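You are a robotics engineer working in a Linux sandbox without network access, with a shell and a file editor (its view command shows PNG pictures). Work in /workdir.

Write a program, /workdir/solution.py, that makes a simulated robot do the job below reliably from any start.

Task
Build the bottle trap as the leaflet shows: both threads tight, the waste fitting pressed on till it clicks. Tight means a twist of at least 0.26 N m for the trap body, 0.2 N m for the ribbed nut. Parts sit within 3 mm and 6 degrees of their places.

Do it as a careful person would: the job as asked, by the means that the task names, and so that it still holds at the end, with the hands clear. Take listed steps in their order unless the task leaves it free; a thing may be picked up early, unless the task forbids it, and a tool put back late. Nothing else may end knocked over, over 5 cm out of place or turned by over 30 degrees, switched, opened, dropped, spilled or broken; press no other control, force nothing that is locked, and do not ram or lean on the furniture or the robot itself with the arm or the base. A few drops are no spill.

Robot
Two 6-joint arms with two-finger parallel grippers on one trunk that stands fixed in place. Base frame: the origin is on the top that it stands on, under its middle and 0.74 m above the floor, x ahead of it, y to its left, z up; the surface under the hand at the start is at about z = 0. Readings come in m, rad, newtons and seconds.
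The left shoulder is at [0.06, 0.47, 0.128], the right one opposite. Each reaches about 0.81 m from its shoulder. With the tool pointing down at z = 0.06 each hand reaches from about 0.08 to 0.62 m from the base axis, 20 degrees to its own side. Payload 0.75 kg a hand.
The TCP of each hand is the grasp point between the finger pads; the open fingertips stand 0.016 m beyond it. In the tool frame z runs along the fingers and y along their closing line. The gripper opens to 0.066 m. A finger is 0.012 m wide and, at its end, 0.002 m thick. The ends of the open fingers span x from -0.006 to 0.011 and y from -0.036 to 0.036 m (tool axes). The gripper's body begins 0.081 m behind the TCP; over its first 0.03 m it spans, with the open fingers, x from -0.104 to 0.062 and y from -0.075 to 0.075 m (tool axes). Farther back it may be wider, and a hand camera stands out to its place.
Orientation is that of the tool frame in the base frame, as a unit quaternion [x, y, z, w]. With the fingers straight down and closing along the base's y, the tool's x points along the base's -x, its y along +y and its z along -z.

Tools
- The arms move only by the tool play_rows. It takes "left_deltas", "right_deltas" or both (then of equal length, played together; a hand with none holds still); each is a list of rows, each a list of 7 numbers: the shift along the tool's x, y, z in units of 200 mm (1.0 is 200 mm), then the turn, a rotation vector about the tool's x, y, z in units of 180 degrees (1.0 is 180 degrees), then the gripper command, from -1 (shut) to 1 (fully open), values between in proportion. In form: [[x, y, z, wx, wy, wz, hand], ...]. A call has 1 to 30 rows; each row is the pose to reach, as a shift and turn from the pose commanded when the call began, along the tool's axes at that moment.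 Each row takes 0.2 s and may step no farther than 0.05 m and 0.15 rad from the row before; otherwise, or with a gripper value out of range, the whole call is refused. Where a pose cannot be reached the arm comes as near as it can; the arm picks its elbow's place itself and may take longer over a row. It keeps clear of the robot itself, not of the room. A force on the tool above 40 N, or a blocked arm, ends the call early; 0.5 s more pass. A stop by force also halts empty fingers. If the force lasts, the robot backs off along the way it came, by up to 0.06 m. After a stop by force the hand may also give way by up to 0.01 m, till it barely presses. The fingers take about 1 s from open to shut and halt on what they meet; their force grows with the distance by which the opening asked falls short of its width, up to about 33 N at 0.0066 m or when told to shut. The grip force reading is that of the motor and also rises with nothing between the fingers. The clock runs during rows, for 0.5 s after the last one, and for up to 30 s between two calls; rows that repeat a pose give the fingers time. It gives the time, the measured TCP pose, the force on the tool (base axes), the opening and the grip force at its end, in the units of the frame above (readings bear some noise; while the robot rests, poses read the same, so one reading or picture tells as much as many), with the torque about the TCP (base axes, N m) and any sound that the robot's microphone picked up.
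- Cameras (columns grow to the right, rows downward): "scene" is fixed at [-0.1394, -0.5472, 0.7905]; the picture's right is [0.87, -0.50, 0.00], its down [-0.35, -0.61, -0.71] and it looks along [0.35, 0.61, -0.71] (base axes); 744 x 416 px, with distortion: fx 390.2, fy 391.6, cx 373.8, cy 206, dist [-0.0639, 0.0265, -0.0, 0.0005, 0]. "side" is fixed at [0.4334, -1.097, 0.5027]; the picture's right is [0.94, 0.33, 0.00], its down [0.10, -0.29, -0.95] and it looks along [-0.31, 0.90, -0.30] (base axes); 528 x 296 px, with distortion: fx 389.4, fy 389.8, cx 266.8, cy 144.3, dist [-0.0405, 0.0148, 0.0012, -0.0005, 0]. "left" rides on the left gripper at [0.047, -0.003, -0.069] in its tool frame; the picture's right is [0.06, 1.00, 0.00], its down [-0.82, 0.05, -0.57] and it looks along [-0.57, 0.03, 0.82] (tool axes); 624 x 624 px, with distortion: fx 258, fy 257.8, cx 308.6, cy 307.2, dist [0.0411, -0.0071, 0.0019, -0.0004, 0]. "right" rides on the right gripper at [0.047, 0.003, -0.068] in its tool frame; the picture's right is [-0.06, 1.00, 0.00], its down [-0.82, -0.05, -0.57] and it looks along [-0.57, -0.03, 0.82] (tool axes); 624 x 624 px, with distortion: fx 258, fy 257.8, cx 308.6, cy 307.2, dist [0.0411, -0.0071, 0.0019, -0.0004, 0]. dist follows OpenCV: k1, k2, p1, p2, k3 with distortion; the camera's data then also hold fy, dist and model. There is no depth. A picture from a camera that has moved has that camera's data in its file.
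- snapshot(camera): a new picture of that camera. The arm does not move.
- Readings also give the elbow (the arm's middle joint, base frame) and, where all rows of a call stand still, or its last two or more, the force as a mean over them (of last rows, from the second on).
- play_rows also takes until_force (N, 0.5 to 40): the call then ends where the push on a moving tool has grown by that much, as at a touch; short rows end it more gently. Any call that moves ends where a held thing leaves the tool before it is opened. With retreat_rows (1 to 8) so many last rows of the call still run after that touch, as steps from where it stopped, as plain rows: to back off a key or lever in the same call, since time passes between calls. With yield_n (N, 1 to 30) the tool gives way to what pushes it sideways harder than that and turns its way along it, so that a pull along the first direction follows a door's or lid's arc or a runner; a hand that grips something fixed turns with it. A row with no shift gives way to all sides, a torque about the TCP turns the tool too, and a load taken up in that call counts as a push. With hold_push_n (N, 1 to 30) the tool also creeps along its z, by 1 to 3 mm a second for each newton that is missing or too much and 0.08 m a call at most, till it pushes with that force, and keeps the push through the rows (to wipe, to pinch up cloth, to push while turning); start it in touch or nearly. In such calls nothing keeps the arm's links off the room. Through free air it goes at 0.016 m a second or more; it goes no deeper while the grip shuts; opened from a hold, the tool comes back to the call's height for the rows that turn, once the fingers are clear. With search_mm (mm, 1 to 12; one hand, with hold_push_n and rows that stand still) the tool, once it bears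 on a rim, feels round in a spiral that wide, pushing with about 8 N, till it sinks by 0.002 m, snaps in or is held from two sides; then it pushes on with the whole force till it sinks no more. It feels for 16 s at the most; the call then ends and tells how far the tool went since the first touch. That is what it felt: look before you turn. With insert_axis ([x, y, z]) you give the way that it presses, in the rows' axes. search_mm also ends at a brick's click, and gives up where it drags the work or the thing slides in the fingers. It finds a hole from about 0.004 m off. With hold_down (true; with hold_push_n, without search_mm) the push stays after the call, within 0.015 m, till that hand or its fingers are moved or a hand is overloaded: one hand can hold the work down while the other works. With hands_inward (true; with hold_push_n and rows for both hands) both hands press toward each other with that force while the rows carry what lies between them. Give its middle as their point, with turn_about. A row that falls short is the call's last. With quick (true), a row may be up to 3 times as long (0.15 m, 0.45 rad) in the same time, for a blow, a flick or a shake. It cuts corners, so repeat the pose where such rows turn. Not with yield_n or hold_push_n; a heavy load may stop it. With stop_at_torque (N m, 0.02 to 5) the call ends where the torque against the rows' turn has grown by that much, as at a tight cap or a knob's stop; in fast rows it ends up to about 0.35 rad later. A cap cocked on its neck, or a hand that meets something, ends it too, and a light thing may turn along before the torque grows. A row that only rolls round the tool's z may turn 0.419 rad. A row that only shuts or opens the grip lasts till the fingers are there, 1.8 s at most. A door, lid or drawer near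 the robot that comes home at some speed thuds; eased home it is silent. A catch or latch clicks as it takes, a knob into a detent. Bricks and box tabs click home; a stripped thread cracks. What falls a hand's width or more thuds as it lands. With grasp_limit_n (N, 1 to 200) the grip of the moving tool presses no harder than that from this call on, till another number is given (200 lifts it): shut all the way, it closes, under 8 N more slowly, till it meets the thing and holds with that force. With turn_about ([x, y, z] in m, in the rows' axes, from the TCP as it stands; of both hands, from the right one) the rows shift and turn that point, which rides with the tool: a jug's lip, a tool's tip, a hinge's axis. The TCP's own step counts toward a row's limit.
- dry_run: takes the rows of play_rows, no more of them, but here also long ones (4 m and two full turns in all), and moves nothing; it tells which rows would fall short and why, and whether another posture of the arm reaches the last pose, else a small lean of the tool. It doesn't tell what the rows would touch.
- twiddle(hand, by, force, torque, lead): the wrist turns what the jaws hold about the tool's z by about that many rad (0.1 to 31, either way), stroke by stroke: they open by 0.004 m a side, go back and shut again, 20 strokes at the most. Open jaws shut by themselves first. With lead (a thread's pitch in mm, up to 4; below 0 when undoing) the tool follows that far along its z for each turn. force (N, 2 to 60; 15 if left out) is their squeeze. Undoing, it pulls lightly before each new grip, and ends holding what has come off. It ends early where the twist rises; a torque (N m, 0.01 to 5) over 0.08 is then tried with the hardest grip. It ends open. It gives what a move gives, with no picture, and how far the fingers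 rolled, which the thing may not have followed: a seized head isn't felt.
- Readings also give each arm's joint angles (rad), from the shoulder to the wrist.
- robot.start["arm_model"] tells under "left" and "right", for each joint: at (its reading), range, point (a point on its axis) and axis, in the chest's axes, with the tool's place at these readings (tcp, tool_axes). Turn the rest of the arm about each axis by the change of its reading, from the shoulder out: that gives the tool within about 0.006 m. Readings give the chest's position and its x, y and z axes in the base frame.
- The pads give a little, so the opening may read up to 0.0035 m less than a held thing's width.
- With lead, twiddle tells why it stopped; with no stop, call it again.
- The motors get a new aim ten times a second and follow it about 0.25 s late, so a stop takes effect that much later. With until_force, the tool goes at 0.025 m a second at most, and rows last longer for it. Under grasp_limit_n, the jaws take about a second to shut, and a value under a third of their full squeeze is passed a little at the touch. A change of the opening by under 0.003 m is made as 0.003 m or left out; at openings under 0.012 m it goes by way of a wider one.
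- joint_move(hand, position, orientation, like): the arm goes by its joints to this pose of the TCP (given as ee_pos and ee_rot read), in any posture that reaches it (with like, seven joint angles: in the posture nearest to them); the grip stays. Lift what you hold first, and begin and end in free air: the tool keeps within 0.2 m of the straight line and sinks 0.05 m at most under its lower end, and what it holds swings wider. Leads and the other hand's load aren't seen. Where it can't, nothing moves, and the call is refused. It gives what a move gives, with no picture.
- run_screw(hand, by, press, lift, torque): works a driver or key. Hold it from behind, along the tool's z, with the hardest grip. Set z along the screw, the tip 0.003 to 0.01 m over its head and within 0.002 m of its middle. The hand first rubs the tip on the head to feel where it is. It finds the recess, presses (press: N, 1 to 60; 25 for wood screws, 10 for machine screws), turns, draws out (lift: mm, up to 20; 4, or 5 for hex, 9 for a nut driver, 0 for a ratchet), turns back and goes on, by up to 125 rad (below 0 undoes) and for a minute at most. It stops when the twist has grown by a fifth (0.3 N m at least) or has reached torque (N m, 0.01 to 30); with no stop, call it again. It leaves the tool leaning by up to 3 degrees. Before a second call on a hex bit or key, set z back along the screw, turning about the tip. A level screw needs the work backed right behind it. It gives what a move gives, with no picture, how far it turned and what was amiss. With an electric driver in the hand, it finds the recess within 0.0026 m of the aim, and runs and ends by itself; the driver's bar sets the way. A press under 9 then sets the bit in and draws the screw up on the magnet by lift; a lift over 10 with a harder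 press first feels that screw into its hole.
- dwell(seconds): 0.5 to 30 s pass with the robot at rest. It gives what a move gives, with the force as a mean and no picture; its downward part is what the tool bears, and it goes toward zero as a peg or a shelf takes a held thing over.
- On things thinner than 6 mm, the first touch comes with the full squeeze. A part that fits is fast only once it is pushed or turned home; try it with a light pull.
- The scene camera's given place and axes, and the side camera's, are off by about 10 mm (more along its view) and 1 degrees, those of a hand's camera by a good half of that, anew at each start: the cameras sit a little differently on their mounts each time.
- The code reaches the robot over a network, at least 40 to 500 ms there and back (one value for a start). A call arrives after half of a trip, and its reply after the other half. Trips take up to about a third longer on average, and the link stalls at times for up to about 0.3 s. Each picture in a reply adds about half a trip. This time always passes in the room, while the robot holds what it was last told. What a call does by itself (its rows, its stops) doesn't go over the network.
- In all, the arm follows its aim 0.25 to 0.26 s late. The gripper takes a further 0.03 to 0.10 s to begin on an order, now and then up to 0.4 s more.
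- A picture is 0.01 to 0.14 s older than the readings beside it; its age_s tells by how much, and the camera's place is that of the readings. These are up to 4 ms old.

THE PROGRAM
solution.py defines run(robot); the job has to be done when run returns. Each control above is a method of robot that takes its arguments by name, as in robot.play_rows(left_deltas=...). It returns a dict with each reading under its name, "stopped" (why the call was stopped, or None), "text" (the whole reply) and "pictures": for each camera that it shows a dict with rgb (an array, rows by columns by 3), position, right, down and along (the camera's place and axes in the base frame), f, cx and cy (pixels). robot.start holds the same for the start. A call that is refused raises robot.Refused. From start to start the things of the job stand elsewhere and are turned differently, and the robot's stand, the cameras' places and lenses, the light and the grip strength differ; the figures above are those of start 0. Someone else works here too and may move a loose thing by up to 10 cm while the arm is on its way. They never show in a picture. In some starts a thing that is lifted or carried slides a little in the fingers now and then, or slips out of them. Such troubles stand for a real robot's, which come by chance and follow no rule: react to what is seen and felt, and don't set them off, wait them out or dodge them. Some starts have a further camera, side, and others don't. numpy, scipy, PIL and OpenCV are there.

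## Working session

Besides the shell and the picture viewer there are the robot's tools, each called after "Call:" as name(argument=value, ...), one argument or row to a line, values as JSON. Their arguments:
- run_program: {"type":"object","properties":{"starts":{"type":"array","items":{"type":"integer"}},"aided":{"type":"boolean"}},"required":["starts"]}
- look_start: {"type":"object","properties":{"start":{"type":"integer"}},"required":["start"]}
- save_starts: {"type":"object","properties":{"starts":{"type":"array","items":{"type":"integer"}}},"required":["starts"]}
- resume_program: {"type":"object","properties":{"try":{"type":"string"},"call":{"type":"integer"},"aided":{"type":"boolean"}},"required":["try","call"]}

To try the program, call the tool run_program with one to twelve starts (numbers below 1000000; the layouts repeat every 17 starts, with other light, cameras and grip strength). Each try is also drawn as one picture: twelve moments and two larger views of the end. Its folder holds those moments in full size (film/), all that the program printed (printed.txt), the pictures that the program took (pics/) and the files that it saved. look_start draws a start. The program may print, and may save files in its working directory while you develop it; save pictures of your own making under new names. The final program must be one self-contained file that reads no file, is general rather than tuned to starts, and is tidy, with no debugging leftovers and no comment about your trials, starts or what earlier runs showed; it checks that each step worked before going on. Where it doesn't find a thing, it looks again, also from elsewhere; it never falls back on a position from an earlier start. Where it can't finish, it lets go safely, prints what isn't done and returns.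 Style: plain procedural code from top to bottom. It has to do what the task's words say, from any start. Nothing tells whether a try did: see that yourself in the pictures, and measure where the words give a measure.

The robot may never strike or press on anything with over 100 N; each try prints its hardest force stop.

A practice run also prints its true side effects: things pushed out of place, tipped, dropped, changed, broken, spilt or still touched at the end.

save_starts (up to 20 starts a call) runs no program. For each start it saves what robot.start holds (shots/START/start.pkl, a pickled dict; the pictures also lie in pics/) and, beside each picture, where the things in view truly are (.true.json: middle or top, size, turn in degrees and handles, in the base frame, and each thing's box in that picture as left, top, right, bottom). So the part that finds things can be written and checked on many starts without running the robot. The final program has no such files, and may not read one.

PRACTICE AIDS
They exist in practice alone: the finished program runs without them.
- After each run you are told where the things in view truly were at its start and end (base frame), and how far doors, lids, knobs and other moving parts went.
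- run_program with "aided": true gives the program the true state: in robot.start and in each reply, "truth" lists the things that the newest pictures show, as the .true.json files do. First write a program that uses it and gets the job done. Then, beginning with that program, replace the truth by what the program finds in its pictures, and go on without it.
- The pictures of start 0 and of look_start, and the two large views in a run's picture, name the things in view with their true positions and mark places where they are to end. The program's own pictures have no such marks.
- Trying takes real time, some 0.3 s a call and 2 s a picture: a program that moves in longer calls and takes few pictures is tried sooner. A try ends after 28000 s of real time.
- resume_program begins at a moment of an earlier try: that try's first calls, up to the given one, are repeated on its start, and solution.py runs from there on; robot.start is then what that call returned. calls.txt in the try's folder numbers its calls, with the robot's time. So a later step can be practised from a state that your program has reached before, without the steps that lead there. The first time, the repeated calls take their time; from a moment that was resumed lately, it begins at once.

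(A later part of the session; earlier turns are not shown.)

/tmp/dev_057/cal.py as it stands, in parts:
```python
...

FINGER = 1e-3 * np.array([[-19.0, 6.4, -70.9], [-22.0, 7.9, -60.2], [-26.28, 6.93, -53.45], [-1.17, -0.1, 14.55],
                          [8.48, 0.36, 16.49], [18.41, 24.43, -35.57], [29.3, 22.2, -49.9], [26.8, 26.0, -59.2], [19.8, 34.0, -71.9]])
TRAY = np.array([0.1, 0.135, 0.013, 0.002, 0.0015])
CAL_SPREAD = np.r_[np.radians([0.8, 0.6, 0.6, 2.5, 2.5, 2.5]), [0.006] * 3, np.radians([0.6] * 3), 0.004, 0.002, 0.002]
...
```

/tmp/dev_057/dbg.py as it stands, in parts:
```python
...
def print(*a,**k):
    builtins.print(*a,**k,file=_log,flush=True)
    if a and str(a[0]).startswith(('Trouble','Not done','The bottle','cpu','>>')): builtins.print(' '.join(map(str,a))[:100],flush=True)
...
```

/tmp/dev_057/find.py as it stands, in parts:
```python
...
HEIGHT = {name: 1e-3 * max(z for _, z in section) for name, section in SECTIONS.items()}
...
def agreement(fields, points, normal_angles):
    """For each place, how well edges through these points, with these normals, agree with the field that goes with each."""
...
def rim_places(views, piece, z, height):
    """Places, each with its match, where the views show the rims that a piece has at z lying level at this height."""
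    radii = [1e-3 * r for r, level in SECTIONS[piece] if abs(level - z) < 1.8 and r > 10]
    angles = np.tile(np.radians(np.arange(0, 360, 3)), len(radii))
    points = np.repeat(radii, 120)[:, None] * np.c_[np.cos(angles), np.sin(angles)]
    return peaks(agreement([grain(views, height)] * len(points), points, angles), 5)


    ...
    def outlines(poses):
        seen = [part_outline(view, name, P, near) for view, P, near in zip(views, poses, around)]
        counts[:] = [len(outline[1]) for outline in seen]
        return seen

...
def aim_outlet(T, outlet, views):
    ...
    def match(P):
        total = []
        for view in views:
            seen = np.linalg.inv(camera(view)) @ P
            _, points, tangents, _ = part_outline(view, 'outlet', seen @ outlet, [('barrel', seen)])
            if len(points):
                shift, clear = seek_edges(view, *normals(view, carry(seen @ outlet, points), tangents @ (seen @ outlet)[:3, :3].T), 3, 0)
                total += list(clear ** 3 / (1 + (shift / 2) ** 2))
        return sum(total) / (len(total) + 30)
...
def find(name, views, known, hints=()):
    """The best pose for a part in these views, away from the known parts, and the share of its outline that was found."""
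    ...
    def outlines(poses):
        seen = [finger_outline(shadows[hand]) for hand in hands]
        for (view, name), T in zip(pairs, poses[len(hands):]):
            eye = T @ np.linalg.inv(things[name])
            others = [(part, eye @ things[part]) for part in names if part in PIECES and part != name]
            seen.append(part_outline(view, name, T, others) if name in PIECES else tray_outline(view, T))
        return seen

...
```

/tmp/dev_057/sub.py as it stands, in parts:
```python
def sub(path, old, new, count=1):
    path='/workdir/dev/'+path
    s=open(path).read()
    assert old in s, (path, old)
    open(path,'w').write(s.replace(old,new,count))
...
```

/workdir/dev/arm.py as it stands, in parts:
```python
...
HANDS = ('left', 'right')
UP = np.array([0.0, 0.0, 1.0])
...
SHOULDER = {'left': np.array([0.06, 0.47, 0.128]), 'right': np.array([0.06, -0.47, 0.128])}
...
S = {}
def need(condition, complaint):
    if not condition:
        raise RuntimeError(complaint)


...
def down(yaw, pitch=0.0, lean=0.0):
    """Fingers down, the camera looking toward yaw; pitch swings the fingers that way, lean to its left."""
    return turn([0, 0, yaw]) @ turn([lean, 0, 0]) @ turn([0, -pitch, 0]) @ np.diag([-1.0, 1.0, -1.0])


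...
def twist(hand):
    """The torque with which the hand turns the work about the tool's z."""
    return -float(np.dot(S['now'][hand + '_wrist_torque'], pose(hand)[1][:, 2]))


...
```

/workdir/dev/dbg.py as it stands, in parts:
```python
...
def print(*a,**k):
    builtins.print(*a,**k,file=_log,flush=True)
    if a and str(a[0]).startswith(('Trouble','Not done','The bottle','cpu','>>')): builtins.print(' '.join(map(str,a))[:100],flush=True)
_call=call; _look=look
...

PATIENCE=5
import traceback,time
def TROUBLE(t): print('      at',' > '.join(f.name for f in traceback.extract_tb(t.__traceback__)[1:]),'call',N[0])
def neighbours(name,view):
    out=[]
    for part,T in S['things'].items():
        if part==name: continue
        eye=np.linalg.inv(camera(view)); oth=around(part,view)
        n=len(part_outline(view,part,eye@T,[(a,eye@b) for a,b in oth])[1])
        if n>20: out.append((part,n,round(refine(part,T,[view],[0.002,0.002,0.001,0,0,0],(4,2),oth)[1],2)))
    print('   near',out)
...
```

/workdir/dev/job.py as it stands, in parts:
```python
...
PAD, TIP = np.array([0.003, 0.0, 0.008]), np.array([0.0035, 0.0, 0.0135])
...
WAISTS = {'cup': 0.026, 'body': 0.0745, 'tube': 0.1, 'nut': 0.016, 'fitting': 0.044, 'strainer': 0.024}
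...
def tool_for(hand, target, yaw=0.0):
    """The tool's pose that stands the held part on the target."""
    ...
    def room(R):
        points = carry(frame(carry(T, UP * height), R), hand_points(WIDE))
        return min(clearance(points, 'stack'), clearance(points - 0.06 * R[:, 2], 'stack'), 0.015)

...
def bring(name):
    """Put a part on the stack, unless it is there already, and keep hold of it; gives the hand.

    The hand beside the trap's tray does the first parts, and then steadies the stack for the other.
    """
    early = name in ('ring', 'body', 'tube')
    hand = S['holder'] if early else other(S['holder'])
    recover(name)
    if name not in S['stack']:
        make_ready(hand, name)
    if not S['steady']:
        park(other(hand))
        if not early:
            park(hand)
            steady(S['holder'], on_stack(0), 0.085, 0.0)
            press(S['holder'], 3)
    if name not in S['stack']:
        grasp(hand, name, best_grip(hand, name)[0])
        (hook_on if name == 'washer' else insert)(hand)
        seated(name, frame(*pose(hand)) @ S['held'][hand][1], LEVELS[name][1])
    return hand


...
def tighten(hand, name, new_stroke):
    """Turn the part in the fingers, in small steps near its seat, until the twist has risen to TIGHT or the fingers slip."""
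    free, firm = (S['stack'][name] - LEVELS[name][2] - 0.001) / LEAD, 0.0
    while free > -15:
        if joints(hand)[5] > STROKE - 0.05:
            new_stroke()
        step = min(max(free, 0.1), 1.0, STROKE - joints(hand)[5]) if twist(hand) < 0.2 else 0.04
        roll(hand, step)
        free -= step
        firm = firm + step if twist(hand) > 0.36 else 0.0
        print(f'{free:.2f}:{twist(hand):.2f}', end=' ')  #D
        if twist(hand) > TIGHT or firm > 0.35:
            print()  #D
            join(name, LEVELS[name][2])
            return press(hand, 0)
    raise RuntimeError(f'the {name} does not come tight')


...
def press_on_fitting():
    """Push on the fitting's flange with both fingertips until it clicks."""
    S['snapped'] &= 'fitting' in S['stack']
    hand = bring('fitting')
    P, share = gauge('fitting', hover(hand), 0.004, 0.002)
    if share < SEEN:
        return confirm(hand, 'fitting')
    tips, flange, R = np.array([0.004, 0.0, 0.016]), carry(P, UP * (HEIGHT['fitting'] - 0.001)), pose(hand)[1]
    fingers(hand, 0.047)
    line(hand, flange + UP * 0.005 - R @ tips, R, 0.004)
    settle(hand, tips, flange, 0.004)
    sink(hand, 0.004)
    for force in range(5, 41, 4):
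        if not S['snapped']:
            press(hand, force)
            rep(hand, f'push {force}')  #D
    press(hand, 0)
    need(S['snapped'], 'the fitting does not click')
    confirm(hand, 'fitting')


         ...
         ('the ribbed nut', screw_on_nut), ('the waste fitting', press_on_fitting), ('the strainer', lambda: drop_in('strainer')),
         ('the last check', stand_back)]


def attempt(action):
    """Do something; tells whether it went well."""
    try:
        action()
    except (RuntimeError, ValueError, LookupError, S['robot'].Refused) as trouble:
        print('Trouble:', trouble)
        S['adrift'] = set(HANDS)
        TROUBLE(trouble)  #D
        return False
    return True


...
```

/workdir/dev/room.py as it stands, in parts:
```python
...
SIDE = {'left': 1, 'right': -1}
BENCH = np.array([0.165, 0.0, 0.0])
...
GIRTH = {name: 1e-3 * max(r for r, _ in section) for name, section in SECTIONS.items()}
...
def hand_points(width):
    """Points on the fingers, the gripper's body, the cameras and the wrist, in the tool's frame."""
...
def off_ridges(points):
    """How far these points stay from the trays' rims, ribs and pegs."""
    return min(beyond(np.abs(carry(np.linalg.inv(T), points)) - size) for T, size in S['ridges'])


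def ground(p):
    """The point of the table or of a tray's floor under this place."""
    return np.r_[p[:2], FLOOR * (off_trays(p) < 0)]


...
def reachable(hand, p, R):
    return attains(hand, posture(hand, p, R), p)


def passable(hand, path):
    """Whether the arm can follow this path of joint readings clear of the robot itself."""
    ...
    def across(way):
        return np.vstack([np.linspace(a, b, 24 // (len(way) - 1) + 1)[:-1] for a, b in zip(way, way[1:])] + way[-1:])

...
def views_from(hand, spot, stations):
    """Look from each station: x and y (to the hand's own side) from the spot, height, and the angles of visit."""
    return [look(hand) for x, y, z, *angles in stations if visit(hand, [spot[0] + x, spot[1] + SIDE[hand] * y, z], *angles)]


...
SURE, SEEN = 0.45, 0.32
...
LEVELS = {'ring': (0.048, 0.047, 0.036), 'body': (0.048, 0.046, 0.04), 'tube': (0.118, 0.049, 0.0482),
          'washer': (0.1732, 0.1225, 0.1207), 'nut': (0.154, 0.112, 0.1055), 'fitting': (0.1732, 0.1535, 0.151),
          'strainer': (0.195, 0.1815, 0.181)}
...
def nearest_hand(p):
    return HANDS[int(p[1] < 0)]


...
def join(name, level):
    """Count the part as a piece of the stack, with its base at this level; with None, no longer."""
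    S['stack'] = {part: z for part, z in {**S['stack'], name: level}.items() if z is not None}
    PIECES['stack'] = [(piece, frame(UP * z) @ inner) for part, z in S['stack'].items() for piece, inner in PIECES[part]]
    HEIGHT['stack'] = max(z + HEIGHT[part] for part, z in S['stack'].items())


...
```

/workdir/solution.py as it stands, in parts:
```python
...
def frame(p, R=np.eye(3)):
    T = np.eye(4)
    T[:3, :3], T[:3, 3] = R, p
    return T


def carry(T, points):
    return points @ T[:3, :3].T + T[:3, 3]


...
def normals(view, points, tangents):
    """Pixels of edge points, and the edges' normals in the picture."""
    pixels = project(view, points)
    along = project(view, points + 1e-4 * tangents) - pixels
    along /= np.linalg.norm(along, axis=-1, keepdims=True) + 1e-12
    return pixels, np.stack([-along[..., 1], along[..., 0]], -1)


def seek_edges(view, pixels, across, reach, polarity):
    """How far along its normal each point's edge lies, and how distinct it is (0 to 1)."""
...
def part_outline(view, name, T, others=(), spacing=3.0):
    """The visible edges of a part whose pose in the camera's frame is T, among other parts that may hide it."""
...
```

```bash
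cd /workdir/dev; cat room.py
```

```text
# ---------------------------------------------------------------- getting about

SIDE = {'left': 1, 'right': -1}
BENCH = np.array([0.165, 0.0, 0.0])
WIDE = 0.066
GIRTH = {name: 1e-3 * max(r for r, _ in section) for name, section in SECTIONS.items()}


def box(x, y, z):
    steps = [np.linspace(*span, max(2, int((span[1] - span[0]) / 0.014) + 1)) for span in (x, y, z)]
    return np.array(np.meshgrid(*steps)).reshape(3, -1).T


def hand_points(width):
    """Points on the fingers, the gripper's body, the cameras and the wrist, in the tool's frame."""
    tip = np.array([[-0.002, 0, 0.016], [0.009, 0, 0.016], [-0.002, 0.003, 0.016], [0.009, 0.003, 0.016]])
    knuckle = np.array([[-0.027, 0.005, -0.05], [0.03, 0.005, -0.05], [-0.02, 0.032, -0.05], [0.03, 0.032, -0.05]])
    finger = np.vstack([np.linspace(tip, knuckle, 8).reshape(-1, 3), box((-0.025, 0.028), (0.005, 0.036), (-0.08, -0.05))])
    finger += [0, width / 2, 0]
    return np.vstack([finger, finger * [1, -1, 1], box((-0.035, 0.035), (-0.075, 0.075), (-0.11, -0.081)),
                      box((-0.104, -0.04), (-0.024, 0.024), (-0.13, -0.09)), box((0.035, 0.064), (-0.02, 0.02), (-0.09, -0.063)),
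                      box((-0.035, 0.035), (-0.035, 0.035), (-0.23, -0.125))])


def shell(name):
    """Points on a part's walls."""
    angles, points = np.radians(np.arange(0, 360, 30)), []
    for piece, inner in PIECES[name]:
        section = 1e-3 * np.array(SECTIONS[piece], float)
        for a, b in zip(section, np.roll(section, -1, 0)):
            for r, z in np.linspace(a, b, 1 + int(abs(b[1] - a[1]) / 0.02), endpoint=False):
                points.append(carry(inner, np.c_[r * np.cos(angles), r * np.sin(angles), np.full(12, z)]))
    return np.vstack(points)


def burden(hand, width):
    """Points on the hand and on what it holds, in the tool's frame."""
    if hand not in S['held']:
        return hand_points(width)
    name, T = S['held'][hand]
    return np.vstack([hand_points(width), carry(T, shell(name))])


def beyond(lengths):
    """How far the nearest point stays from a body, given by how much each lies beyond its sides."""
    return (np.linalg.norm(np.maximum(lengths, 0), axis=1) + np.minimum(lengths.max(1), 0)).min()


def gaps(points):
    """How far these points stay from the mast, the places where the leaflet may lean, the arms' bases and each part."""
    x, y, z = points.T
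    found = {'mast': (np.hypot(x, y) - np.where(z < 0.1, 0.05, 0.03)).min(),
             'leaflet': np.maximum(0.2 + 0.4 * z - np.abs(x - 0.115), np.abs(y) - 0.34).min(),
             'bases': beyond(np.c_[np.hypot(x - SHOULDER['left'][0], np.abs(y) - SHOULDER['left'][1]) - 0.09 - 0.02 * (z < 0.04), z - 0.17])}
    for name, T in S['things'].items():
        for piece, inner in PIECES[name]:
            x, y, z = carry(np.linalg.inv(T @ inner), points).T
            gap = beyond(np.c_[np.hypot(x, y) - GIRTH[piece], np.abs(z - HEIGHT[piece] / 2) - HEIGHT[piece] / 2])
            found[name] = min(gap, found.get(name, gap))
    return found


def clearance(points, but=None):
    return min(gap for name, gap in gaps(points).items() if name != but)


def off_ridges(points):
    """How far these points stay from the trays' rims, ribs and pegs."""
    return min(beyond(np.abs(carry(np.linalg.inv(T), points)) - size) for T, size in S['ridges'])


def ground(p):
    """The point of the table or of a tray's floor under this place."""
    return np.r_[p[:2], FLOOR * (off_trays(p) < 0)]


def arm_points(hand):
    """Points round an arm's links and on its hand, as it stands."""
    T = frame(*pose(hand))
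    links = np.linspace([SHOULDER[hand], S['now'][hand + '_elbow']], [S['now'][hand + '_elbow'], carry(T, -LINKS[5])], 12)
    sleeve = 0.045 * np.r_[np.eye(3), -np.eye(3)]
    return np.vstack([(links.reshape(-1, 1, 3) + sleeve).reshape(-1, 3), carry(T, burden(hand, opening(hand)))])


def off_trays(p):
    """How far a place lies outside the trays (below 0 on one of them)."""
    return min((np.abs(carry(np.linalg.inv(T), p)[:2]) - TRAY[:2]).max() for T in S['trays'].values())


def attains(hand, q, p):
    return bool((q > LIMITS[0]).all() and (q < LIMITS[1]).all() and np.linalg.norm(truly(hand, q)[0] - p) < 1e-4)


def reachable(hand, p, R):
    return attains(hand, posture(hand, p, R), p)


def passable(hand, path):
    """Whether the arm can follow this path of joint readings clear of the robot itself."""
    sync(hand)
    rows = np.array(rows_for(hand, path)[hand + '_deltas'])
    for before, row in zip(rows, rows[1:]):
        if np.linalg.norm(row[3:6] - before[3:6]) > 1:
            row[3:6] *= 1 - 2 / np.linalg.norm(row[3:6])
    text = call('dry_run', **{hand + '_deltas': rows.tolist()})['text']
    if 'fall short' in text: print('   dry', mm(truly(hand, path[-1])[0]), text[:38], text[text.find('('):][:120])  #D
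    return 'fall short' not in text


def route(hand, p, R, lift=0.0, strict=False):
    """A way up, across and down by at least lift to a pose, as postures; None where there is none.

    It goes no higher than it takes to pass clear of the parts, and round the mast if need be.
    If not strict, the best way is taken even where it may graze a part.
    """
    if not (reachable(hand, p, R) and reachable(hand, p + UP * lift, R)):
        return None
    p0, R0 = pose(hand)
    points, neighbour = burden(hand, opening(hand)), cKDTree(arm_points(other(hand)))

    def margins(path):
        swept = np.vstack([carry(frame(*truly(hand, q)[:2]), points) for q in path])
        apart = neighbour.query(swept, distance_upper_bound=0.05)[0].min()
        return np.array([swept[:, 2].min() - 0.015, apart - 0.015, *gaps(swept).values()])

    def across(way):
        return np.vstack([np.linspace(a, b, 24 // (len(way) - 1) + 1)[:-1] for a, b in zip(way, way[1:])] + way[-1:])

    first, last, ways = joints(hand), posture(hand, p, R), []
    wanted = np.minimum(np.minimum(margins([first]), margins([last])) - 0.003, 0.022)
    wanted[4:] = 0.018
    a, b = first, posture(hand, p + UP * lift, R)
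    for height in np.arange(min(p0[2], p[2], 0.3), 0.31, 0.015):
        ends = [np.r_[end[:2], max(end[2], height)] for end in (p0, p + UP * lift)]
        higher = solve(hand, ends[0], R0, a)
        if np.abs(higher - a).max() < 0.3 and attains(hand, higher, ends[0]):
            a = higher
        if reachable(hand, ends[1], R):
            b = posture(hand, ends[1], R)
        middle, axes, _ = truly(hand, (a + b) / 2)
        hubs = [np.array([0.2, np.clip(y, -0.25, 0.25), middle[2]]) for y in (middle[1], max(p0[1], p[1], key=abs))]
        for detour in [[], *([posture(hand, hub, axes)] for hub in hubs if reachable(hand, hub, axes))]:
            way = [a, *detour, b]
            lack = np.maximum(wanted - margins(across(way)), 0) * np.where(np.arange(len(wanted)) == 2, 0.5, 1)
            ways.append((lack.max() + 0.015 * height + 0.001 * len(detour), lack, way))
            if lack[2] < 0.001:
                break
        if lack.max() < 0.002:
            break
    for _, lack, way in sorted(ways, key=lambda option: option[0])[:3]:
        if not (strict and lack[4:].max() > 0.019) and passable(hand, [(first + way[0]) / 2, *across(way), (way[-1] + last) / 2, last]):
            if lack.max() > 0.006: print('   route', hand, len(way), 'lack', mm(lack), mm(p), 'height', mm(truly(hand, way[0])[0][2]))  #D
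            return [*way, last]
    return None


def travel(hand, p, R, way=None):
    way = way or route(hand, p, R)
    need(way, f'a place is beyond the {hand} arm')
    top, axes, _ = truly(hand, way[0])
    if top[2] > pose(hand)[0][2] + 0.001:
        line(hand, top, axes)
    for q in way[1:-1]:
        swing(hand, q)
    if truly(hand, way[-2])[0][2] > p[2] + 0.001:
        line(hand, p, R)


def visit(hand, p, yaw=0.0, pitch=0.0, lean=0.0):
    """Go to a place above the parts, if it can be reached; the angles are in degrees, yaw counted from the arm's bearing."""
    p = np.array(p, float)
    R = down(bearing(hand, p) + SIDE[hand] * np.radians(yaw), np.radians(pitch), SIDE[hand] * np.radians(lean))
    way = clearance(carry(frame(p, R), hand_points(WIDE)), 'leaflet') > 0.012 and route(hand, p, R, strict=True)
    if way:
        travel(hand, p, R, way)
    return bool(way)


def park(hand):
    p = np.array([0.2, SIDE[hand] * 0.45, 0.3])
    if np.linalg.norm(pose(hand)[0] - p) > 0.02:
        travel(hand, p, down(bearing(hand, p)))


def views_from(hand, spot, stations):
    """Look from each station: x and y (to the hand's own side) from the spot, height, and the angles of visit."""
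    return [look(hand) for x, y, z, *angles in stations if visit(hand, [spot[0] + x, spot[1] + SIDE[hand] * y, z], *angles)]


# ---------------------------------------------------------------- keeping track of the parts

SURE, SEEN = 0.45, 0.32

# Levels of a part's base on the stack: where it has to be lined up, where it is let go, and where it is home.
LEVELS = {'ring': (0.048, 0.047, 0.036), 'body': (0.048, 0.046, 0.04), 'tube': (0.118, 0.049, 0.0482),
          'washer': (0.1732, 0.1225, 0.1207), 'nut': (0.154, 0.112, 0.1055), 'fitting': (0.1732, 0.1535, 0.151),
          'strainer': (0.195, 0.1815, 0.181)}


def calibrate_on_tray(hand):
    """Calibrate one arm on the tray beside it; gives the views, a picture of the fingers alone and the tray's pose."""
    views = views_from(hand, [0.14, SIDE[hand] * 0.23], [(0, 0, 0.28, 0), (0, 0, 0.26, -85), (0, 0, 0.26, 85)])
    need(views, f'the {hand} hand does not get above its tray')
    tray = max((find_tray(view) for view in views), key=lambda guess: guess[0])[1]
    views += views_from(hand, tray[:2, 3], [(0.02, -0.03, 0.2, 165, -10), (-0.02, 0.09, 0.2, 0, 15), (0.07, 0.02, 0.21, 0, 0, -25),
                                            (-0.06, 0.02, 0.21, 0, 0, 25), (0, -0.04, 0.24, 0, -25), (0, -0.17, 0.2, 0)])
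    shadow = {hand: dict(views[0], rgb=np.uint8(np.sort([view['rgb'] for view in views], 0)[-3:].mean(0)))}
    calibrate([], shadow, {}, [45, 30, 15, 8, 4, 2])
    guesses = [find_tray(view) for view in views[:3]]
    best = int(np.argmax([match for match, _ in guesses]))
    views.insert(0, views.pop(best))
    tray = {hand: guesses[best][1]}
    for count in (1, 2, 3, 4, 6, len(views)):
        calibrate(views[:count], shadow, tray, [30, 20, 10, 4] if count < 4 else [15, 6, 3])
    park(hand)
    return views, shadow, tray


def note_ridges():
    """Keep, as boxes, the trays' rims, the ribs on which the rubber rings lie and the peg on which the tube stands."""
    S['ridges'] = [(T @ frame(side * TRAY[:3] * axis), np.where(axis, 0.003, TRAY[:3]))
                   for T in S['trays'].values() for side in (-0.98, 0.98) for axis in np.eye(3)[:2]]
    for name, size in (('ring', (0.007, 0.036, RIB)), ('washer', (0.007, 0.026, RIB)), ('tube', (0.013, 0.013, 0.018))):
        T = S['things'].get(name)
        if T is not None and T[2, 2] > 0.9 and off_trays(T[:3, 3]) < 0:
            S['ridges'].append((frame(T[:3, 3] * [1, 1, 0], S['trays'][nearest_hand(T[:3, 3])][:3, :3]), size))


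def survey():
    """Calibrate both arms and find all parts."""
    views, shadows, trays = [], {}, {}
    S.update(things={}, lost={}, cal={hand: np.zeros(15) for hand in HANDS})
    for hand in HANDS:
        rise(hand, max(0.3 - pose(hand)[0][2], 0))
    for hand in HANDS:
        park(hand)
    for hand in HANDS:
        seen, shadow, tray = calibrate_on_tray(hand)
        views += seen
        shadows.update(shadow)
        trays.update(tray)
    calibrate(views, shadows, trays, [15, 8, 4, 2])
    for name in ('ring', 'washer', 'nut', 'cup', 'tube', 'fitting', 'body', 'strainer'):
        T, share = find(name, views, S['things'])
        print('  found', name, mm(T[:3, 3]), round(T[2, 2], 2), round(share, 2))  #D
        if share > SURE:
            S['things'][name] = T
        else:
            lose(name, BENCH)
    for hand in HANDS:
        views += views_from(hand, S['things'].get('cup', frame(BENCH))[:2, 3], [
            (0, 0.01, 0.22, 0), (0.02, 0, 0.14, 90), (0.02, 0, 0.14, -90), (0, 0.02, 0.13, 0), (0, 0.05, 0.17, 0, 30), (0, 0.01, 0.19, 165)])
        park(hand)
    things = {**trays, **S['things']}
    shares = calibrate(views, shadows, things, [6, 3, 2])
    S['trays'], S['things'] = {hand: things.pop(hand) for hand in HANDS}, things
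    S['holder'] = nearest_hand(sum((T[:3, 3] * (1 if name in ('ring', 'body', 'tube') else -1) for name, T in things.items() if name != 'cup'), BENCH))
    note_ridges()
    print('  shares', np.round(np.percentile([s for s in shares if s], [10, 50, 90]), 2))  #D
    need(np.median([share for share in shares if share]) > SURE, 'the cameras do not agree on the trays')


def lose(name, place):
    S['things'].pop(name, None)
    S['lost'][name] = place


def nearest_hand(p):
    return HANDS[int(p[1] < 0)]


def on_stack(level):
    return S['things']['stack'] @ frame(UP * level)


def seek(name):
    """Look for a part that has gone, first round its last place and then all over the table; it may have dropped into its seat."""
    views, last = [], S['lost'][name]
    S['seeks'] += 1
    skew, high = 17 * (S['seeks'] % 3 - 1), 0.22 + max(HEIGHT.get('stack', 0) - 0.165, 0)
    for spot in (last, BENCH + [0, 0.04, 0], BENCH - [0, 0.04, 0], *(T[:3, 3] for T in S['trays'].values())):
        hand = nearest_hand(spot)
        spot = np.clip(spot[:2], [0.13, -0.3], [0.22, 0.3])
        views += views_from(hand, spot, [(0, 0.03, high + 0.03, skew), (0.03, 0.03, high + 0.02, 80 + skew), (0, 0.08, high, skew, 20),
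                                         (0.03, 0.03, high + 0.02, skew - 80), (0, -0.02, high + 0.03, skew, -25), (0.04, 0.05, high, 150)])
        park(hand)
        if views:
            missing(views)
        entry, _, home = LEVELS.get(name, (0, 0, 0))
        seat = [on_stack(level) for level in np.arange(home, entry, 0.005) if 'stack' in S['things']]
        T, share = find(name, views[-12:], S['things'], seat)
        print('  sought', name, mm(T[:3, 3]), round(T[2, 2], 2), round(share, 2), len(views)); tell(name)  #D
        if share < SURE:
            continue
        del S['lost'][name]
        at = carry(np.linalg.inv(on_stack(0)), T[:3, 3]) if seat else np.ones(3)
        if np.hypot(*at[:2]) < 0.006 and T[2, 2] > 0.98 and at[2] < entry - 0.001:
            return seated(name, T, at[2])
        S['things'][name] = T
        return
    lose(name, BENCH)


def around(name, view):
    """The parts that may hide this one in the view."""
    held = [(part, frame(*pose(hand)) @ T) for hand, (part, T) in S['held'].items()]
    return [(part, T) for part, T in [*S['things'].items(), *held] if part != name]


def sight(name, view, span=0.008):
    """Put a part's place right by this view."""
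    T = S['things'][name]
    if name == 'stack' and S['steady']:
        spread = [0.002, 0.002, 0.0005, 0.015, 0.015, 0.1]
    elif T[2, 2] < 0.997:
        spread = [0.002, 0.002, 0.001, 0.04, 0.04, 0.06]
    else:
        spread = [0.002, 0.002, 0.0005, 0, 0, 0.1 * (name in ('body', 'stack'))]
    P, share = locate(name, [T], view, (span, span, 0), spread, around(name, view))
    print('   sight', name, mm(P[:3, 3]), 'moved', mm(P[:3, 3] - T[:3, 3]), 'tilt', np.degrees(P[:2, 2]).round(1), round(share, 2))  #D
    if share < SEEN:
        lose(name, T[:3, 3])
    need(share >= SEEN, f'the {name} is not where it was')
    S['things'][name] = P


def missing(views, but=None):
    """The parts that should show in these views and don't; they count as lost from now on."""
    gone = []
    for name, T in S['things'].items():
        view = clearest(views, carry(T, UP * HEIGHT[name] / 2), 1)[0]
        eye, others = np.linalg.inv(camera(view)), around(name, view)
        middle = carry(eye @ T, UP[None] * HEIGHT[name] / 2)
        if name == but or (name == 'stack' and S['steady']) or np.linalg.norm(middle) > 0.35 or not in_sight(view, middle, [])[0]:
            continue
        if len(part_outline(view, name, eye @ T, [(part, eye @ P) for part, P in others])[1]) > 60:
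            share = refine(name, T, [view], (0.002, 0.002, 0.001, 0, 0, 0), others=others)[1]
            if share < 0.4: print('   doubt', name, round(share, 2))  #D
            if share < 0.2:
                gone.append(name)
    for name in gone:
        lose(name, S['things'][name][:3, 3])
    return gone


def inspect(hand, view):
    """See how the part sits in the fingers, where it may have slid or swung; tells whether it is there."""
    name, T = S['held'][hand]
    span, spread = (0.004, 0.004, 0.004), (0.002, 0.002, 0.002, 0.05, 0.05, 0.05)
    if name in HUE:
        span, spread = (0.003, 0, 0.001), (0.002, 0.0004, 0.0008, 0.03, 0.03, 0)
    P, share = locate(name, [T], view, span, spread, held=True)
    if share < SURE + 0.1:
        pivots = [frame(PAD) @ frame(0, turn([0, angle, 0])) @ frame(-PAD) for angle in np.arange(-0.45, 0.5, 0.1)]
        slid, more = locate(name, [pivot @ T for pivot in pivots], view, (0.006, span[1] / 2, 2 * span[2]),
                            (*spread[:4], 0.05, spread[5]), held=True)
        if more > max(share + 0.1, SURE):
            P, share = slid, more
    share *= name not in HUE or tint(name, tool(view) @ P, [view])
    print('   held', name, mm(P[:3, 3]), 'tilt', np.degrees(P[:2, 2]).round(1), 'moved', mm(P[:3, 3] - T[:3, 3]), 'w', opening(hand), round(share, 2))  #D
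    if share >= SEEN:
        S['held'][hand] = name, P
    return share >= SEEN


def join(name, level):
    """Count the part as a piece of the stack, with its base at this level; with None, no longer."""
    S['stack'] = {part: z for part, z in {**S['stack'], name: level}.items() if z is not None}
    PIECES['stack'] = [(piece, frame(UP * z) @ inner) for part, z in S['stack'].items() for piece, inner in PIECES[part]]
    HEIGHT['stack'] = max(z + HEIGHT[part] for part, z in S['stack'].items())


def seated(name, T, level):
    """The same for a part that has the pose T; the body's outlet tells how the stack is turned."""
    if name == 'body':
        S['things']['stack'][:3, :3] = upright(T)[:3, :3]
    join(name, LEVELS[name][2] if name in HUE else max(level, LEVELS[name][2]))


def rest_of_stack(name):
    return [(part, on_stack(level)) for part, level in S['stack'].items() if part != name]


def gauge(name, view, span=0.004, aside=0.0):
    """The pose of one piece of the stack, fitted by itself, and the share of its outline that was found."""
    T, others = on_stack(S['stack'][name]), rest_of_stack(name)
    free, tilt = 0.0004 + aside / 2, 0.03 * (name in HUE)
    P, share = locate(name, [T], view, (aside, aside, span), (free, free, 0.003, tilt, tilt, 0.1 * (name == 'body')), others)
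    print('   gauge', name, mm(P[:3, 3]), 'moved', mm(P[:3, 3] - T[:3, 3]), round(share, 2), name in HUE and tint(name, P, [view], others))  #D
    return P, share * (name not in HUE or tint(name, P, [view], others))
```

```bash
cd /workdir/dev; cat > /tmp/ed90.py <<'E'
from sub import *
sub('job.py',"""            print()  #D
            join(name, LEVELS[name][2])
""","""            print()  #D
            print(f'The {name} is tight: the twist reads {twist(hand):.2f} N m.')
            join(name, LEVELS[name][2])
""")
sub('job.py',"""    need(S['snapped'], 'the fitting does not click')
""","""    need(S['snapped'], 'the fitting does not click')
    print('The fitting has clicked.')
""")
sub('job.py',"""         ('the last check', stand_back)]
""","""         ('the last check', stand_back)]
PATIENCE = 15
""")
sub('job.py',"except (RuntimeError, ValueError, LookupError, S['robot'].Refused) as trouble:","except (RuntimeError, ValueError, LookupError, ArithmeticError, TypeError, cv2.error, S['robot'].Refused) as trouble:")
sub('dbg.py',"PATIENCE=5\n","PATIENCE=10\n")
sub('dbg.py',"'The bottle',","'The ',")
E
PYTHONPATH=. python3 /tmp/ed90.py
cat > head.py <<'E'
"""Builds the bottle trap: cup, sealing ring, body, dip tube, washer, ribbed nut, waste fitting, strainer.

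The hand cameras first calibrate both arms on the trays and find the parts by their outlines. The parts are then stacked
between the arms, each lined up by sight and checked once it is on, while the other hand holds the stack where needed.
After any trouble the hands back off, what has gone is looked for, and the step is taken up again.
"""
E
cat > mkfinal.sh <<'E'
#!/bin/bash
cd /workdir/dev; cat head.py arm.py eye.py cal.py parts.py find.py room.py job.py | grep -v '#D$' > ../solution.py; python3 -m py_compile ../solution.py
E
chmod +x mkfinal.sh; ./mkfinal.sh; cd ..; wc solution.py; grep -nE "#D|verbose|rep\(|tell\(|mm\(|note\(|TRUTH|truth|open\(|pickle|print\(" solution.py; python3 -m pyflakes solution.py 2>&1 | head; python3 - <<'E'
import ast,re,builtins
src=open('/workdir/solution.py').read(); t=ast.parse(src)
defs=[n.name for n in t.body if isinstance(n,ast.FunctionDef)]+[x.id for n in t.body if isinstance(n,ast.Assign) for tg in n.targets for x in ast.walk(tg) if isinstance(x,ast.Name) and isinstance(x.ctx,ast.Store)]
loads=[n.id for n in ast.walk(t) if isinstance(n,ast.Name) and isinstance(n.ctx,ast.Load)]
print('unused',[d for d in defs if d not in loads]); print('dups',[d for d in set(defs) if defs.count(d)>1])
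stores={n.id for n in ast.walk(t) if isinstance(n,ast.Name) and isinstance(n.ctx,ast.Store)}|{a.arg for n in ast.walk(t) if isinstance(n,ast.arguments) for a in n.args+([n.vararg] if n.vararg else [])+([n.kwarg] if n.kwarg else [])}|{n.name for n in ast.walk(t) if isinstance(n,ast.FunctionDef)}
print('undefined',set(loads)-stores-set(dir(builtins)))
for f in t.body:
    if isinstance(f,ast.FunctionDef):
        st={n.id for n in ast.walk(f) if isinstance(n,ast.Name) and isinstance(n.ctx,ast.Store)}|{a.arg for a in f.args.args}
        ld={n.id for n in ast.walk(f) if isinstance(n,ast.Name) and isinstance(n.ctx,ast.Load)}
        if st-ld-{'_'}: print(f.name,st-ld-{'_'})
print(sorted(len(l) for l in src.split('\n'))[-25:])
E
```

```text
 1916 11891 88698 solution.py
1741:            print(f'The {name} is tight: the twist reads {twist(hand):.2f} N m.')
1829:    print('The fitting has clicked.')
1897:        print('Trouble:', trouble)
1914:            print('Not done:', ', '.join(words for words, _ in STEPS[S['step']:]))
1916:    print('The bottle trap is built.')
python3.13: No module named pyflakes
unused ['run']
dups []
undefined {'Rotation', 'cKDTree', 'cv2', 'trouble', 'np', 'uniform_filter'}
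around {'view'}
[131, 131, 131, 131, 132, 133, 133, 133, 134, 134, 134, 134, 135, 136, 137, 138, 138, 139, 140, 141, 141, 145, 147, 151, 158]
```

```bash
cd /workdir/dev; sed -i -E "s/around\((name|'stack'|part), view\)/around(\1)/g; s/around\(part,view\)/around(part)/" room.py job.py dbg.py; grep -n "around(" *.py | grep -E "^(room|job|dbg|find)"; ./mkfinal.sh; awk 'length>130 {print FILENAME": "FNR": "$0}' arm.py eye.py cal.py parts.py find.py room.py job.py | grep -v '#D$'
```

```text
dbg.py:53:        eye=np.linalg.inv(camera(view)); oth=around(part)
job.py:264:    P, share = locate('stack', [T], view, (0.006, 0.006, 0.003), (0.002, 0.002, 0.002, 0.01, 0.01, 0.1), around('stack'))
room.py:306:def around(name):
room.py:321:    P, share = locate(name, [T], view, (span, span, 0), spread, around(name))
room.py:334:        eye, others = np.linalg.inv(camera(view)), around(name)
cal.py: 6:                           [8.48, 0.36, 16.49], [18.41, 24.43, -35.57], [29.3, 22.2, -49.9], [26.8, 26.0, -59.2], [19.8, 34.0, -71.9]])
cal.py: 42:     for out, half, length in (((1, 0, 0), *TRAY[:2]), ((0, 1, 0), *TRAY[1::-1]), ((-1, 0, 0), *TRAY[:2]), ((0, -1, 0), *TRAY[1::-1])):
cal.py: 78:         outside = np.maximum(np.abs(x * np.cos(yaw) + y * np.sin(yaw)) - TRAY[0], np.abs(y * np.cos(yaw) - x * np.sin(yaw)) - TRAY[1])
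find.py: 65:     found = [(match, frame([*place, base])) for base in bases for match, place in rim_places(views, piece, top, base + inner[2, 3] + top / 1000)]
find.py: 88:     masks = [cv2.morphologyEx(np.uint8(coloured(name, view['rgb']) > 0.35), cv2.MORPH_TOPHAT, np.ones((25, 25))) for view in views]
find.py: 133:         match = agreement([fields[level] for level in levels], carry(spin, points), np.arctan2(tangents[:, 0], -tangents[:, 1]) + heading)
find.py: 209:                 shift, clear = seek_edges(view, *normals(view, carry(seen @ outlet, points), tangents @ (seen @ outlet)[:3, :3].T), 3, 0)
find.py: 263:             spread.append([0.01, 0.01, 0.002, 0, 0, 0.1 * (name == 'body')] if things[name][2, 2] > 0.9 else [0.01] * 3 + [0.1] * 3)
room.py: 56:              'bases': beyond(np.c_[np.hypot(x - SHOULDER['left'][0], np.abs(y) - SHOULDER['left'][1]) - 0.09 - 0.02 * (z < 0.04), z - 0.17])}
room.py: 153:         if not (strict and lack[4:].max() > 0.019) and passable(hand, [(first + way[0]) / 2, *across(way), (way[-1] + last) / 2, last]):
room.py: 207:     views += views_from(hand, tray[:2, 3], [(0.02, -0.03, 0.2, 165, -10), (-0.02, 0.09, 0.2, 0, 15), (0.07, 0.02, 0.21, 0, 0, -25),
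room.py: 254:             (0, 0.01, 0.22, 0), (0.02, 0, 0.14, 90), (0.02, 0, 0.14, -90), (0, 0.02, 0.13, 0), (0, 0.05, 0.17, 0, 30), (0, 0.01, 0.19, 165)])
room.py: 259:     S['holder'] = nearest_hand(sum((T[:3, 3] * (1 if name in ('ring', 'body', 'tube') else -1) for name, T in things.items() if name != 'cup'), BENCH))
room.py: 279:     """Look for a part that has gone, first round its last place and then all over the table; it may have dropped into its seat."""
room.py: 286:         views += views_from(hand, spot, [(0, 0.03, high + 0.03, skew), (0.03, 0.03, high + 0.02, 80 + skew), (0, 0.08, high, skew, 20),
room.py: 287:                                          (0.03, 0.03, high + 0.02, skew - 80), (0, -0.02, high + 0.03, skew, -25), (0.04, 0.05, high, 150)])
job.py: 8: # How a part is taken along its axis: the height over its base of the TCP (of TIP for a rubber ring), and the width that the fingers meet.
job.py: 16:     """Ways to take a part: the tool's axes, the point of the tool that goes to a station on the part's axis, that station, the width.
job.py: 30:             ways += [(axes @ down(yaw, 0, np.pi / 2), TIP + UP * (GIRTH[name] - 0.0025), HEIGHT[name] / 2, HEIGHT[name])] * slanted
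job.py: 33:             ways += [(R, PAD, level + WAISTS[piece], width) for R in (axes @ down(yaw, pitch) for pitch in pitches) if abs(R[2, 1]) < 0.36]
job.py: 75:         below = min(points[:, 2].min() - ground(T[:3, 3])[2], off_ridges(np.vstack([points, carry(place, hand_points(abs(width)))])))
job.py: 81:         cost = sum(min(max(0.02 - gap, 0) + 5 * max(0.004 - gap, 0), 0.02 if part in movable else 1) for part, gap in room.items())
job.py: 88:     options = (option for option in sorted(options, key=lambda option: option[0]) if reachable(hand, option[1][:3, 3], option[2][0]))
job.py: 150:         region = SIDE[hand] * (spot[1] - S['bench'][1]) > 0.08 if SIDE[hand] * wish[1] > 0.05 else abs(spot[1]) < (0.03 if name in ('cup', 'stack') else 0.07)
job.py: 161:     options = (option for option in sorted(options, key=lambda option: option[0]) if reachable(hand, *tool_for(hand, frame(option[1]), option[2])))
job.py: 472:         if T[2, 2] > 0.997 and (np.abs(T[:3, 3] - S['bench']) < [0.018, 0.03, 0.003]).all() and off_ridges(T[None, :3, 3]) > 0.035:
job.py: 602:     S.update(robot=robot, now=robot.start, aim={}, adrift=set(HANDS), grip=dict.fromkeys(HANDS, 1.0), snapped=False, seeks=0, step=0,
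job.py: 603:              cal={hand: np.zeros(15) for hand in HANDS}, things={}, lost={}, held={}, stack={}, steady=None, tried=[], bench=BENCH)
```

```bash
cd /workdir/dev; cat > /tmp/ed91.py <<'E'
from sub import *
sub('cal.py',"""[-1.17, -0.1, 14.55],
                          [8.48, 0.36, 16.49], [18.41, 24.43, -35.57], [29.3, 22.2, -49.9], [26.8, 26.0, -59.2], [19.8, 34.0, -71.9]])""",
"""[-1.17, -0.1, 14.55],
                          [8.48, 0.36, 16.49], [18.41, 24.43, -35.57], [29.3, 22.2, -49.9], [26.8, 26.0, -59.2],
                          [19.8, 34.0, -71.9]])""")
sub('cal.py',"""    for out, half, length in (((1, 0, 0), *TRAY[:2]), ((0, 1, 0), *TRAY[1::-1]), ((-1, 0, 0), *TRAY[:2]), ((0, -1, 0), *TRAY[1::-1])):
        out = np.array(out, float)
""","""    for out in np.array([[1.0, 0, 0], [0, 1, 0], [-1, 0, 0], [0, -1, 0]]):
        half, length = TRAY[:2] if out[0] else TRAY[1::-1]
""")
sub('cal.py',"""        outside = np.maximum(np.abs(x * np.cos(yaw) + y * np.sin(yaw)) - TRAY[0], np.abs(y * np.cos(yaw) - x * np.sin(yaw)) - TRAY[1])
""","""        c, s = np.cos(yaw), np.sin(yaw)
        outside = np.maximum(np.abs(x * c + y * s) - TRAY[0], np.abs(y * c - x * s) - TRAY[1])
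""")
sub('find.py',"""    found = [(match, frame([*place, base])) for base in bases for match, place in rim_places(views, piece, top, base + inner[2, 3] + top / 1000)]
""","""    found = [(match, frame([*place, base])) for base in bases
             for match, place in rim_places(views, piece, top, base + inner[2, 3] + top / 1000)]
""")
sub('find.py',"""cv2.MORPH_TOPHAT, np.ones((25, 25))) for view in views]""","""cv2.MORPH_TOPHAT, np.ones((25, 25)))
             for view in views]""")
sub('find.py',"""        match = agreement([fields[level] for level in levels], carry(spin, points), np.arctan2(tangents[:, 0], -tangents[:, 1]) + heading)
""","""        facing = np.arctan2(tangents[:, 0], -tangents[:, 1]) + heading
        match = agreement([fields[level] for level in levels], carry(spin, points), facing)
""")
sub('find.py',"""            _, points, tangents, _ = part_outline(view, 'outlet', seen @ outlet, [('barrel', seen)])
            if len(points):
                shift, clear = seek_edges(view, *normals(view, carry(seen @ outlet, points), tangents @ (seen @ outlet)[:3, :3].T), 3, 0)
""","""            pipe = seen @ outlet
            _, points, tangents, _ = part_outline(view, 'outlet', pipe, [('barrel', seen)])
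            if len(points):
                shift, clear = seek_edges(view, *normals(view, carry(pipe, points), tangents @ pipe[:3, :3].T), 3, 0)
""")
sub('find.py',"""        else:
            spread.append([0.01, 0.01, 0.002, 0, 0, 0.1 * (name == 'body')] if things[name][2, 2] > 0.9 else [0.01] * 3 + [0.1] * 3)
""","""        elif things[name][2, 2] > 0.9:
            spread.append([0.01, 0.01, 0.002, 0, 0, 0.1 * (name == 'body')])
        else:
            spread.append([0.01] * 3 + [0.1] * 3)
""")
sub('room.py',"""    x, y, z = points.T
    found = {'mast'""","""    x, y, z = points.T
    from_base = np.hypot(x - SHOULDER['left'][0], np.abs(y) - SHOULDER['left'][1])
    found = {'mast'""")
sub('room.py',"np.c_[np.hypot(x - SHOULDER['left'][0], np.abs(y) - SHOULDER['left'][1]) - 0.09 -","np.c_[from_base - 0.09 -")
sub('room.py',"""        if not (strict and lack[4:].max() > 0.019) and passable(hand, [(first + way[0]) / 2, *across(way), (way[-1] + last) / 2, last]):
""","""        path = [(first + way[0]) / 2, *across(way), (way[-1] + last) / 2, last]
        if not (strict and lack[4:].max() > 0.019) and passable(hand, path):
""")
sub('room.py',"""    views += views_from(hand, tray[:2, 3], [(0.02, -0.03, 0.2, 165, -10), (-0.02, 0.09, 0.2, 0, 15), (0.07, 0.02, 0.21, 0, 0, -25),
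                                            (-0.06, 0.02, 0.21, 0, 0, 25), (0, -0.04, 0.24, 0, -25), (0, -0.17, 0.2, 0)])
""","""    views += views_from(hand, tray[:2, 3], [
        (0.02, -0.03, 0.2, 165, -10), (-0.02, 0.09, 0.2, 0, 15), (0.07, 0.02, 0.21, 0, 0, -25),
        (-0.06, 0.02, 0.21, 0, 0, 25), (0, -0.04, 0.24, 0, -25), (0, -0.17, 0.2, 0)])
""")
sub('room.py',"""(0.02, 0, 0.14, -90), (0, 0.02, 0.13, 0), (0, 0.05""","""(0.02, 0, 0.14, -90),
            (0, 0.02, 0.13, 0), (0, 0.05""")
sub('room.py',"""    S['holder'] = nearest_hand(sum((T[:3, 3] * (1 if name in ('ring', 'body', 'tube') else -1) for name, T in things.items() if name != 'cup'), BENCH))
""","""    votes = [T[:3, 3] * (1 if name in FIRST_PARTS else -1) for name, T in things.items() if name != 'cup']
    S['holder'] = nearest_hand(sum(votes, BENCH))
""")
sub('room.py',"""SURE, SEEN = 0.45, 0.32
""","""SURE, SEEN = 0.45, 0.32
FIRST_PARTS = ('ring', 'body', 'tube')
""")
sub('job.py',"early = name in ('ring', 'body', 'tube')","early = name in FIRST_PARTS")
sub('room.py','''"""Look for a part that has gone, first round its last place and then all over the table; it may have dropped into its seat."""''','''"""Look for a part that has gone: round its last place, in its seat on the stack, and then all over the table."""''')
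sub('room.py',"""        views += views_from(hand, spot, [(0, 0.03, high + 0.03, skew), (0.03, 0.03, high + 0.02, 80 + skew), (0, 0.08, high, skew, 20),
                                         (0.03, 0.03, high + 0.02, skew - 80), (0, -0.02, high + 0.03, skew, -25), (0.04, 0.05, high, 150)])
""","""        views += views_from(hand, spot, [
            (0, 0.03, high + 0.03, skew), (0.03, 0.03, high + 0.02, 80 + skew), (0, 0.08, high, skew, 20),
            (0.03, 0.03, high + 0.02, skew - 80), (0, -0.02, high + 0.03, skew, -25), (0.04, 0.05, high, 150)])
""")
sub('job.py',"# How a part is taken along its axis: the height over its base of the TCP (of TIP for a rubber ring), and the width that the fingers meet.","# To take a part along its axis: the TCP's height over its base (TIP's for a rubber ring), and the width that the fingers meet.")
sub('job.py',"Ways to take a part: the tool's axes, the point of the tool that goes to a station on the part's axis, that station, the width.","Ways to take a part: the tool's axes, a point of the tool, the station on the part's axis where it goes, and the width.")
sub('job.py',"""            ways += [(axes @ down(yaw, 0, np.pi / 2), TIP + UP * (GIRTH[name] - 0.0025), HEIGHT[name] / 2, HEIGHT[name])] * slanted
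""","""            if slanted:
                ways.append((axes @ down(yaw, 0, np.pi / 2), TIP + UP * (GIRTH[name] - 0.0025), HEIGHT[name] / 2, HEIGHT[name]))
""")
sub('job.py',"""            ways += [(R, PAD, level + WAISTS[piece], width) for R in (axes @ down(yaw, pitch) for pitch in pitches) if abs(R[2, 1]) < 0.36]
""","""            slants = [axes @ down(yaw, pitch) for pitch in pitches]
            ways += [(R, PAD, level + WAISTS[piece], width) for R in slants if abs(R[2, 1]) < 0.36]
""")
sub('job.py',"""        below = min(points[:, 2].min() - ground(T[:3, 3])[2], off_ridges(np.vstack([points, carry(place, hand_points(abs(width)))])))
""","""        closed = carry(place, hand_points(abs(width)))
        below = min(points[:, 2].min() - ground(T[:3, 3])[2], off_ridges(np.vstack([points, closed])))
""")
sub('job.py',"""0.02 if part in movable else 1) for part, gap in room.items())""","""0.02 if part in movable else 1)
                   for part, gap in room.items())""")
sub('job.py',"""    options = (option for option in sorted(options, key=lambda option: option[0]) if reachable(hand, option[1][:3, 3], option[2][0]))
""","""    options.sort(key=lambda option: option[0])
    options = (option for option in options if reachable(hand, option[1][:3, 3], option[2][0]))
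""")
sub('job.py',"""        region = SIDE[hand] * (spot[1] - S['bench'][1]) > 0.08 if SIDE[hand] * wish[1] > 0.05 else abs(spot[1]) < (0.03 if name in ('cup', 'stack') else 0.07)
""","""        if SIDE[hand] * wish[1] > 0.05:
            region = SIDE[hand] * (spot[1] - S['bench'][1]) > 0.08
        else:
            region = abs(spot[1]) < (0.03 if name in ('cup', 'stack') else 0.07)
""")
sub('job.py',"""    options = (option for option in sorted(options, key=lambda option: option[0]) if reachable(hand, *tool_for(hand, frame(option[1]), option[2])))
""","""    options.sort(key=lambda option: option[0])
    options = (option for option in options if reachable(hand, *tool_for(hand, frame(option[1]), option[2])))
""")
sub('job.py',"""        if T[2, 2] > 0.997 and (np.abs(T[:3, 3] - S['bench']) < [0.018, 0.03, 0.003]).all() and off_ridges(T[None, :3, 3]) > 0.035:
""","""        central = (np.abs(T[:3, 3] - S['bench']) < [0.018, 0.03, 0.003]).all()
        if T[2, 2] > 0.997 and central and off_ridges(T[None, :3, 3]) > 0.035:
""")
sub('job.py',"""    S.update(robot=robot, now=robot.start, aim={}, adrift=set(HANDS), grip=dict.fromkeys(HANDS, 1.0), snapped=False, seeks=0, step=0,
             cal={hand: np.zeros(15) for hand in HANDS}, things={}, lost={}, held={}, stack={}, steady=None, tried=[], bench=BENCH)
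""","""    S.update(robot=robot, now=robot.start, aim={}, adrift=set(HANDS), grip=dict.fromkeys(HANDS, 1.0),
             cal={hand: np.zeros(15) for hand in HANDS}, things={}, lost={}, held={}, stack={}, steady=None,
             bench=BENCH, tried=[], snapped=False, seeks=0, step=0)
""")
sub('arm.py',"\nS = {}\n","\n# All that the program knows: readings, calibration, where the parts are and what the hands hold.\nS = {}\n")
E
PYTHONPATH=. python3 /tmp/ed91.py && ./mkfinal.sh; cd ..; awk 'length>130' solution.py; wc -l solution.py; python3 -c "
import solution; print('ok')"
```

```text
1943 solution.py
ok
```

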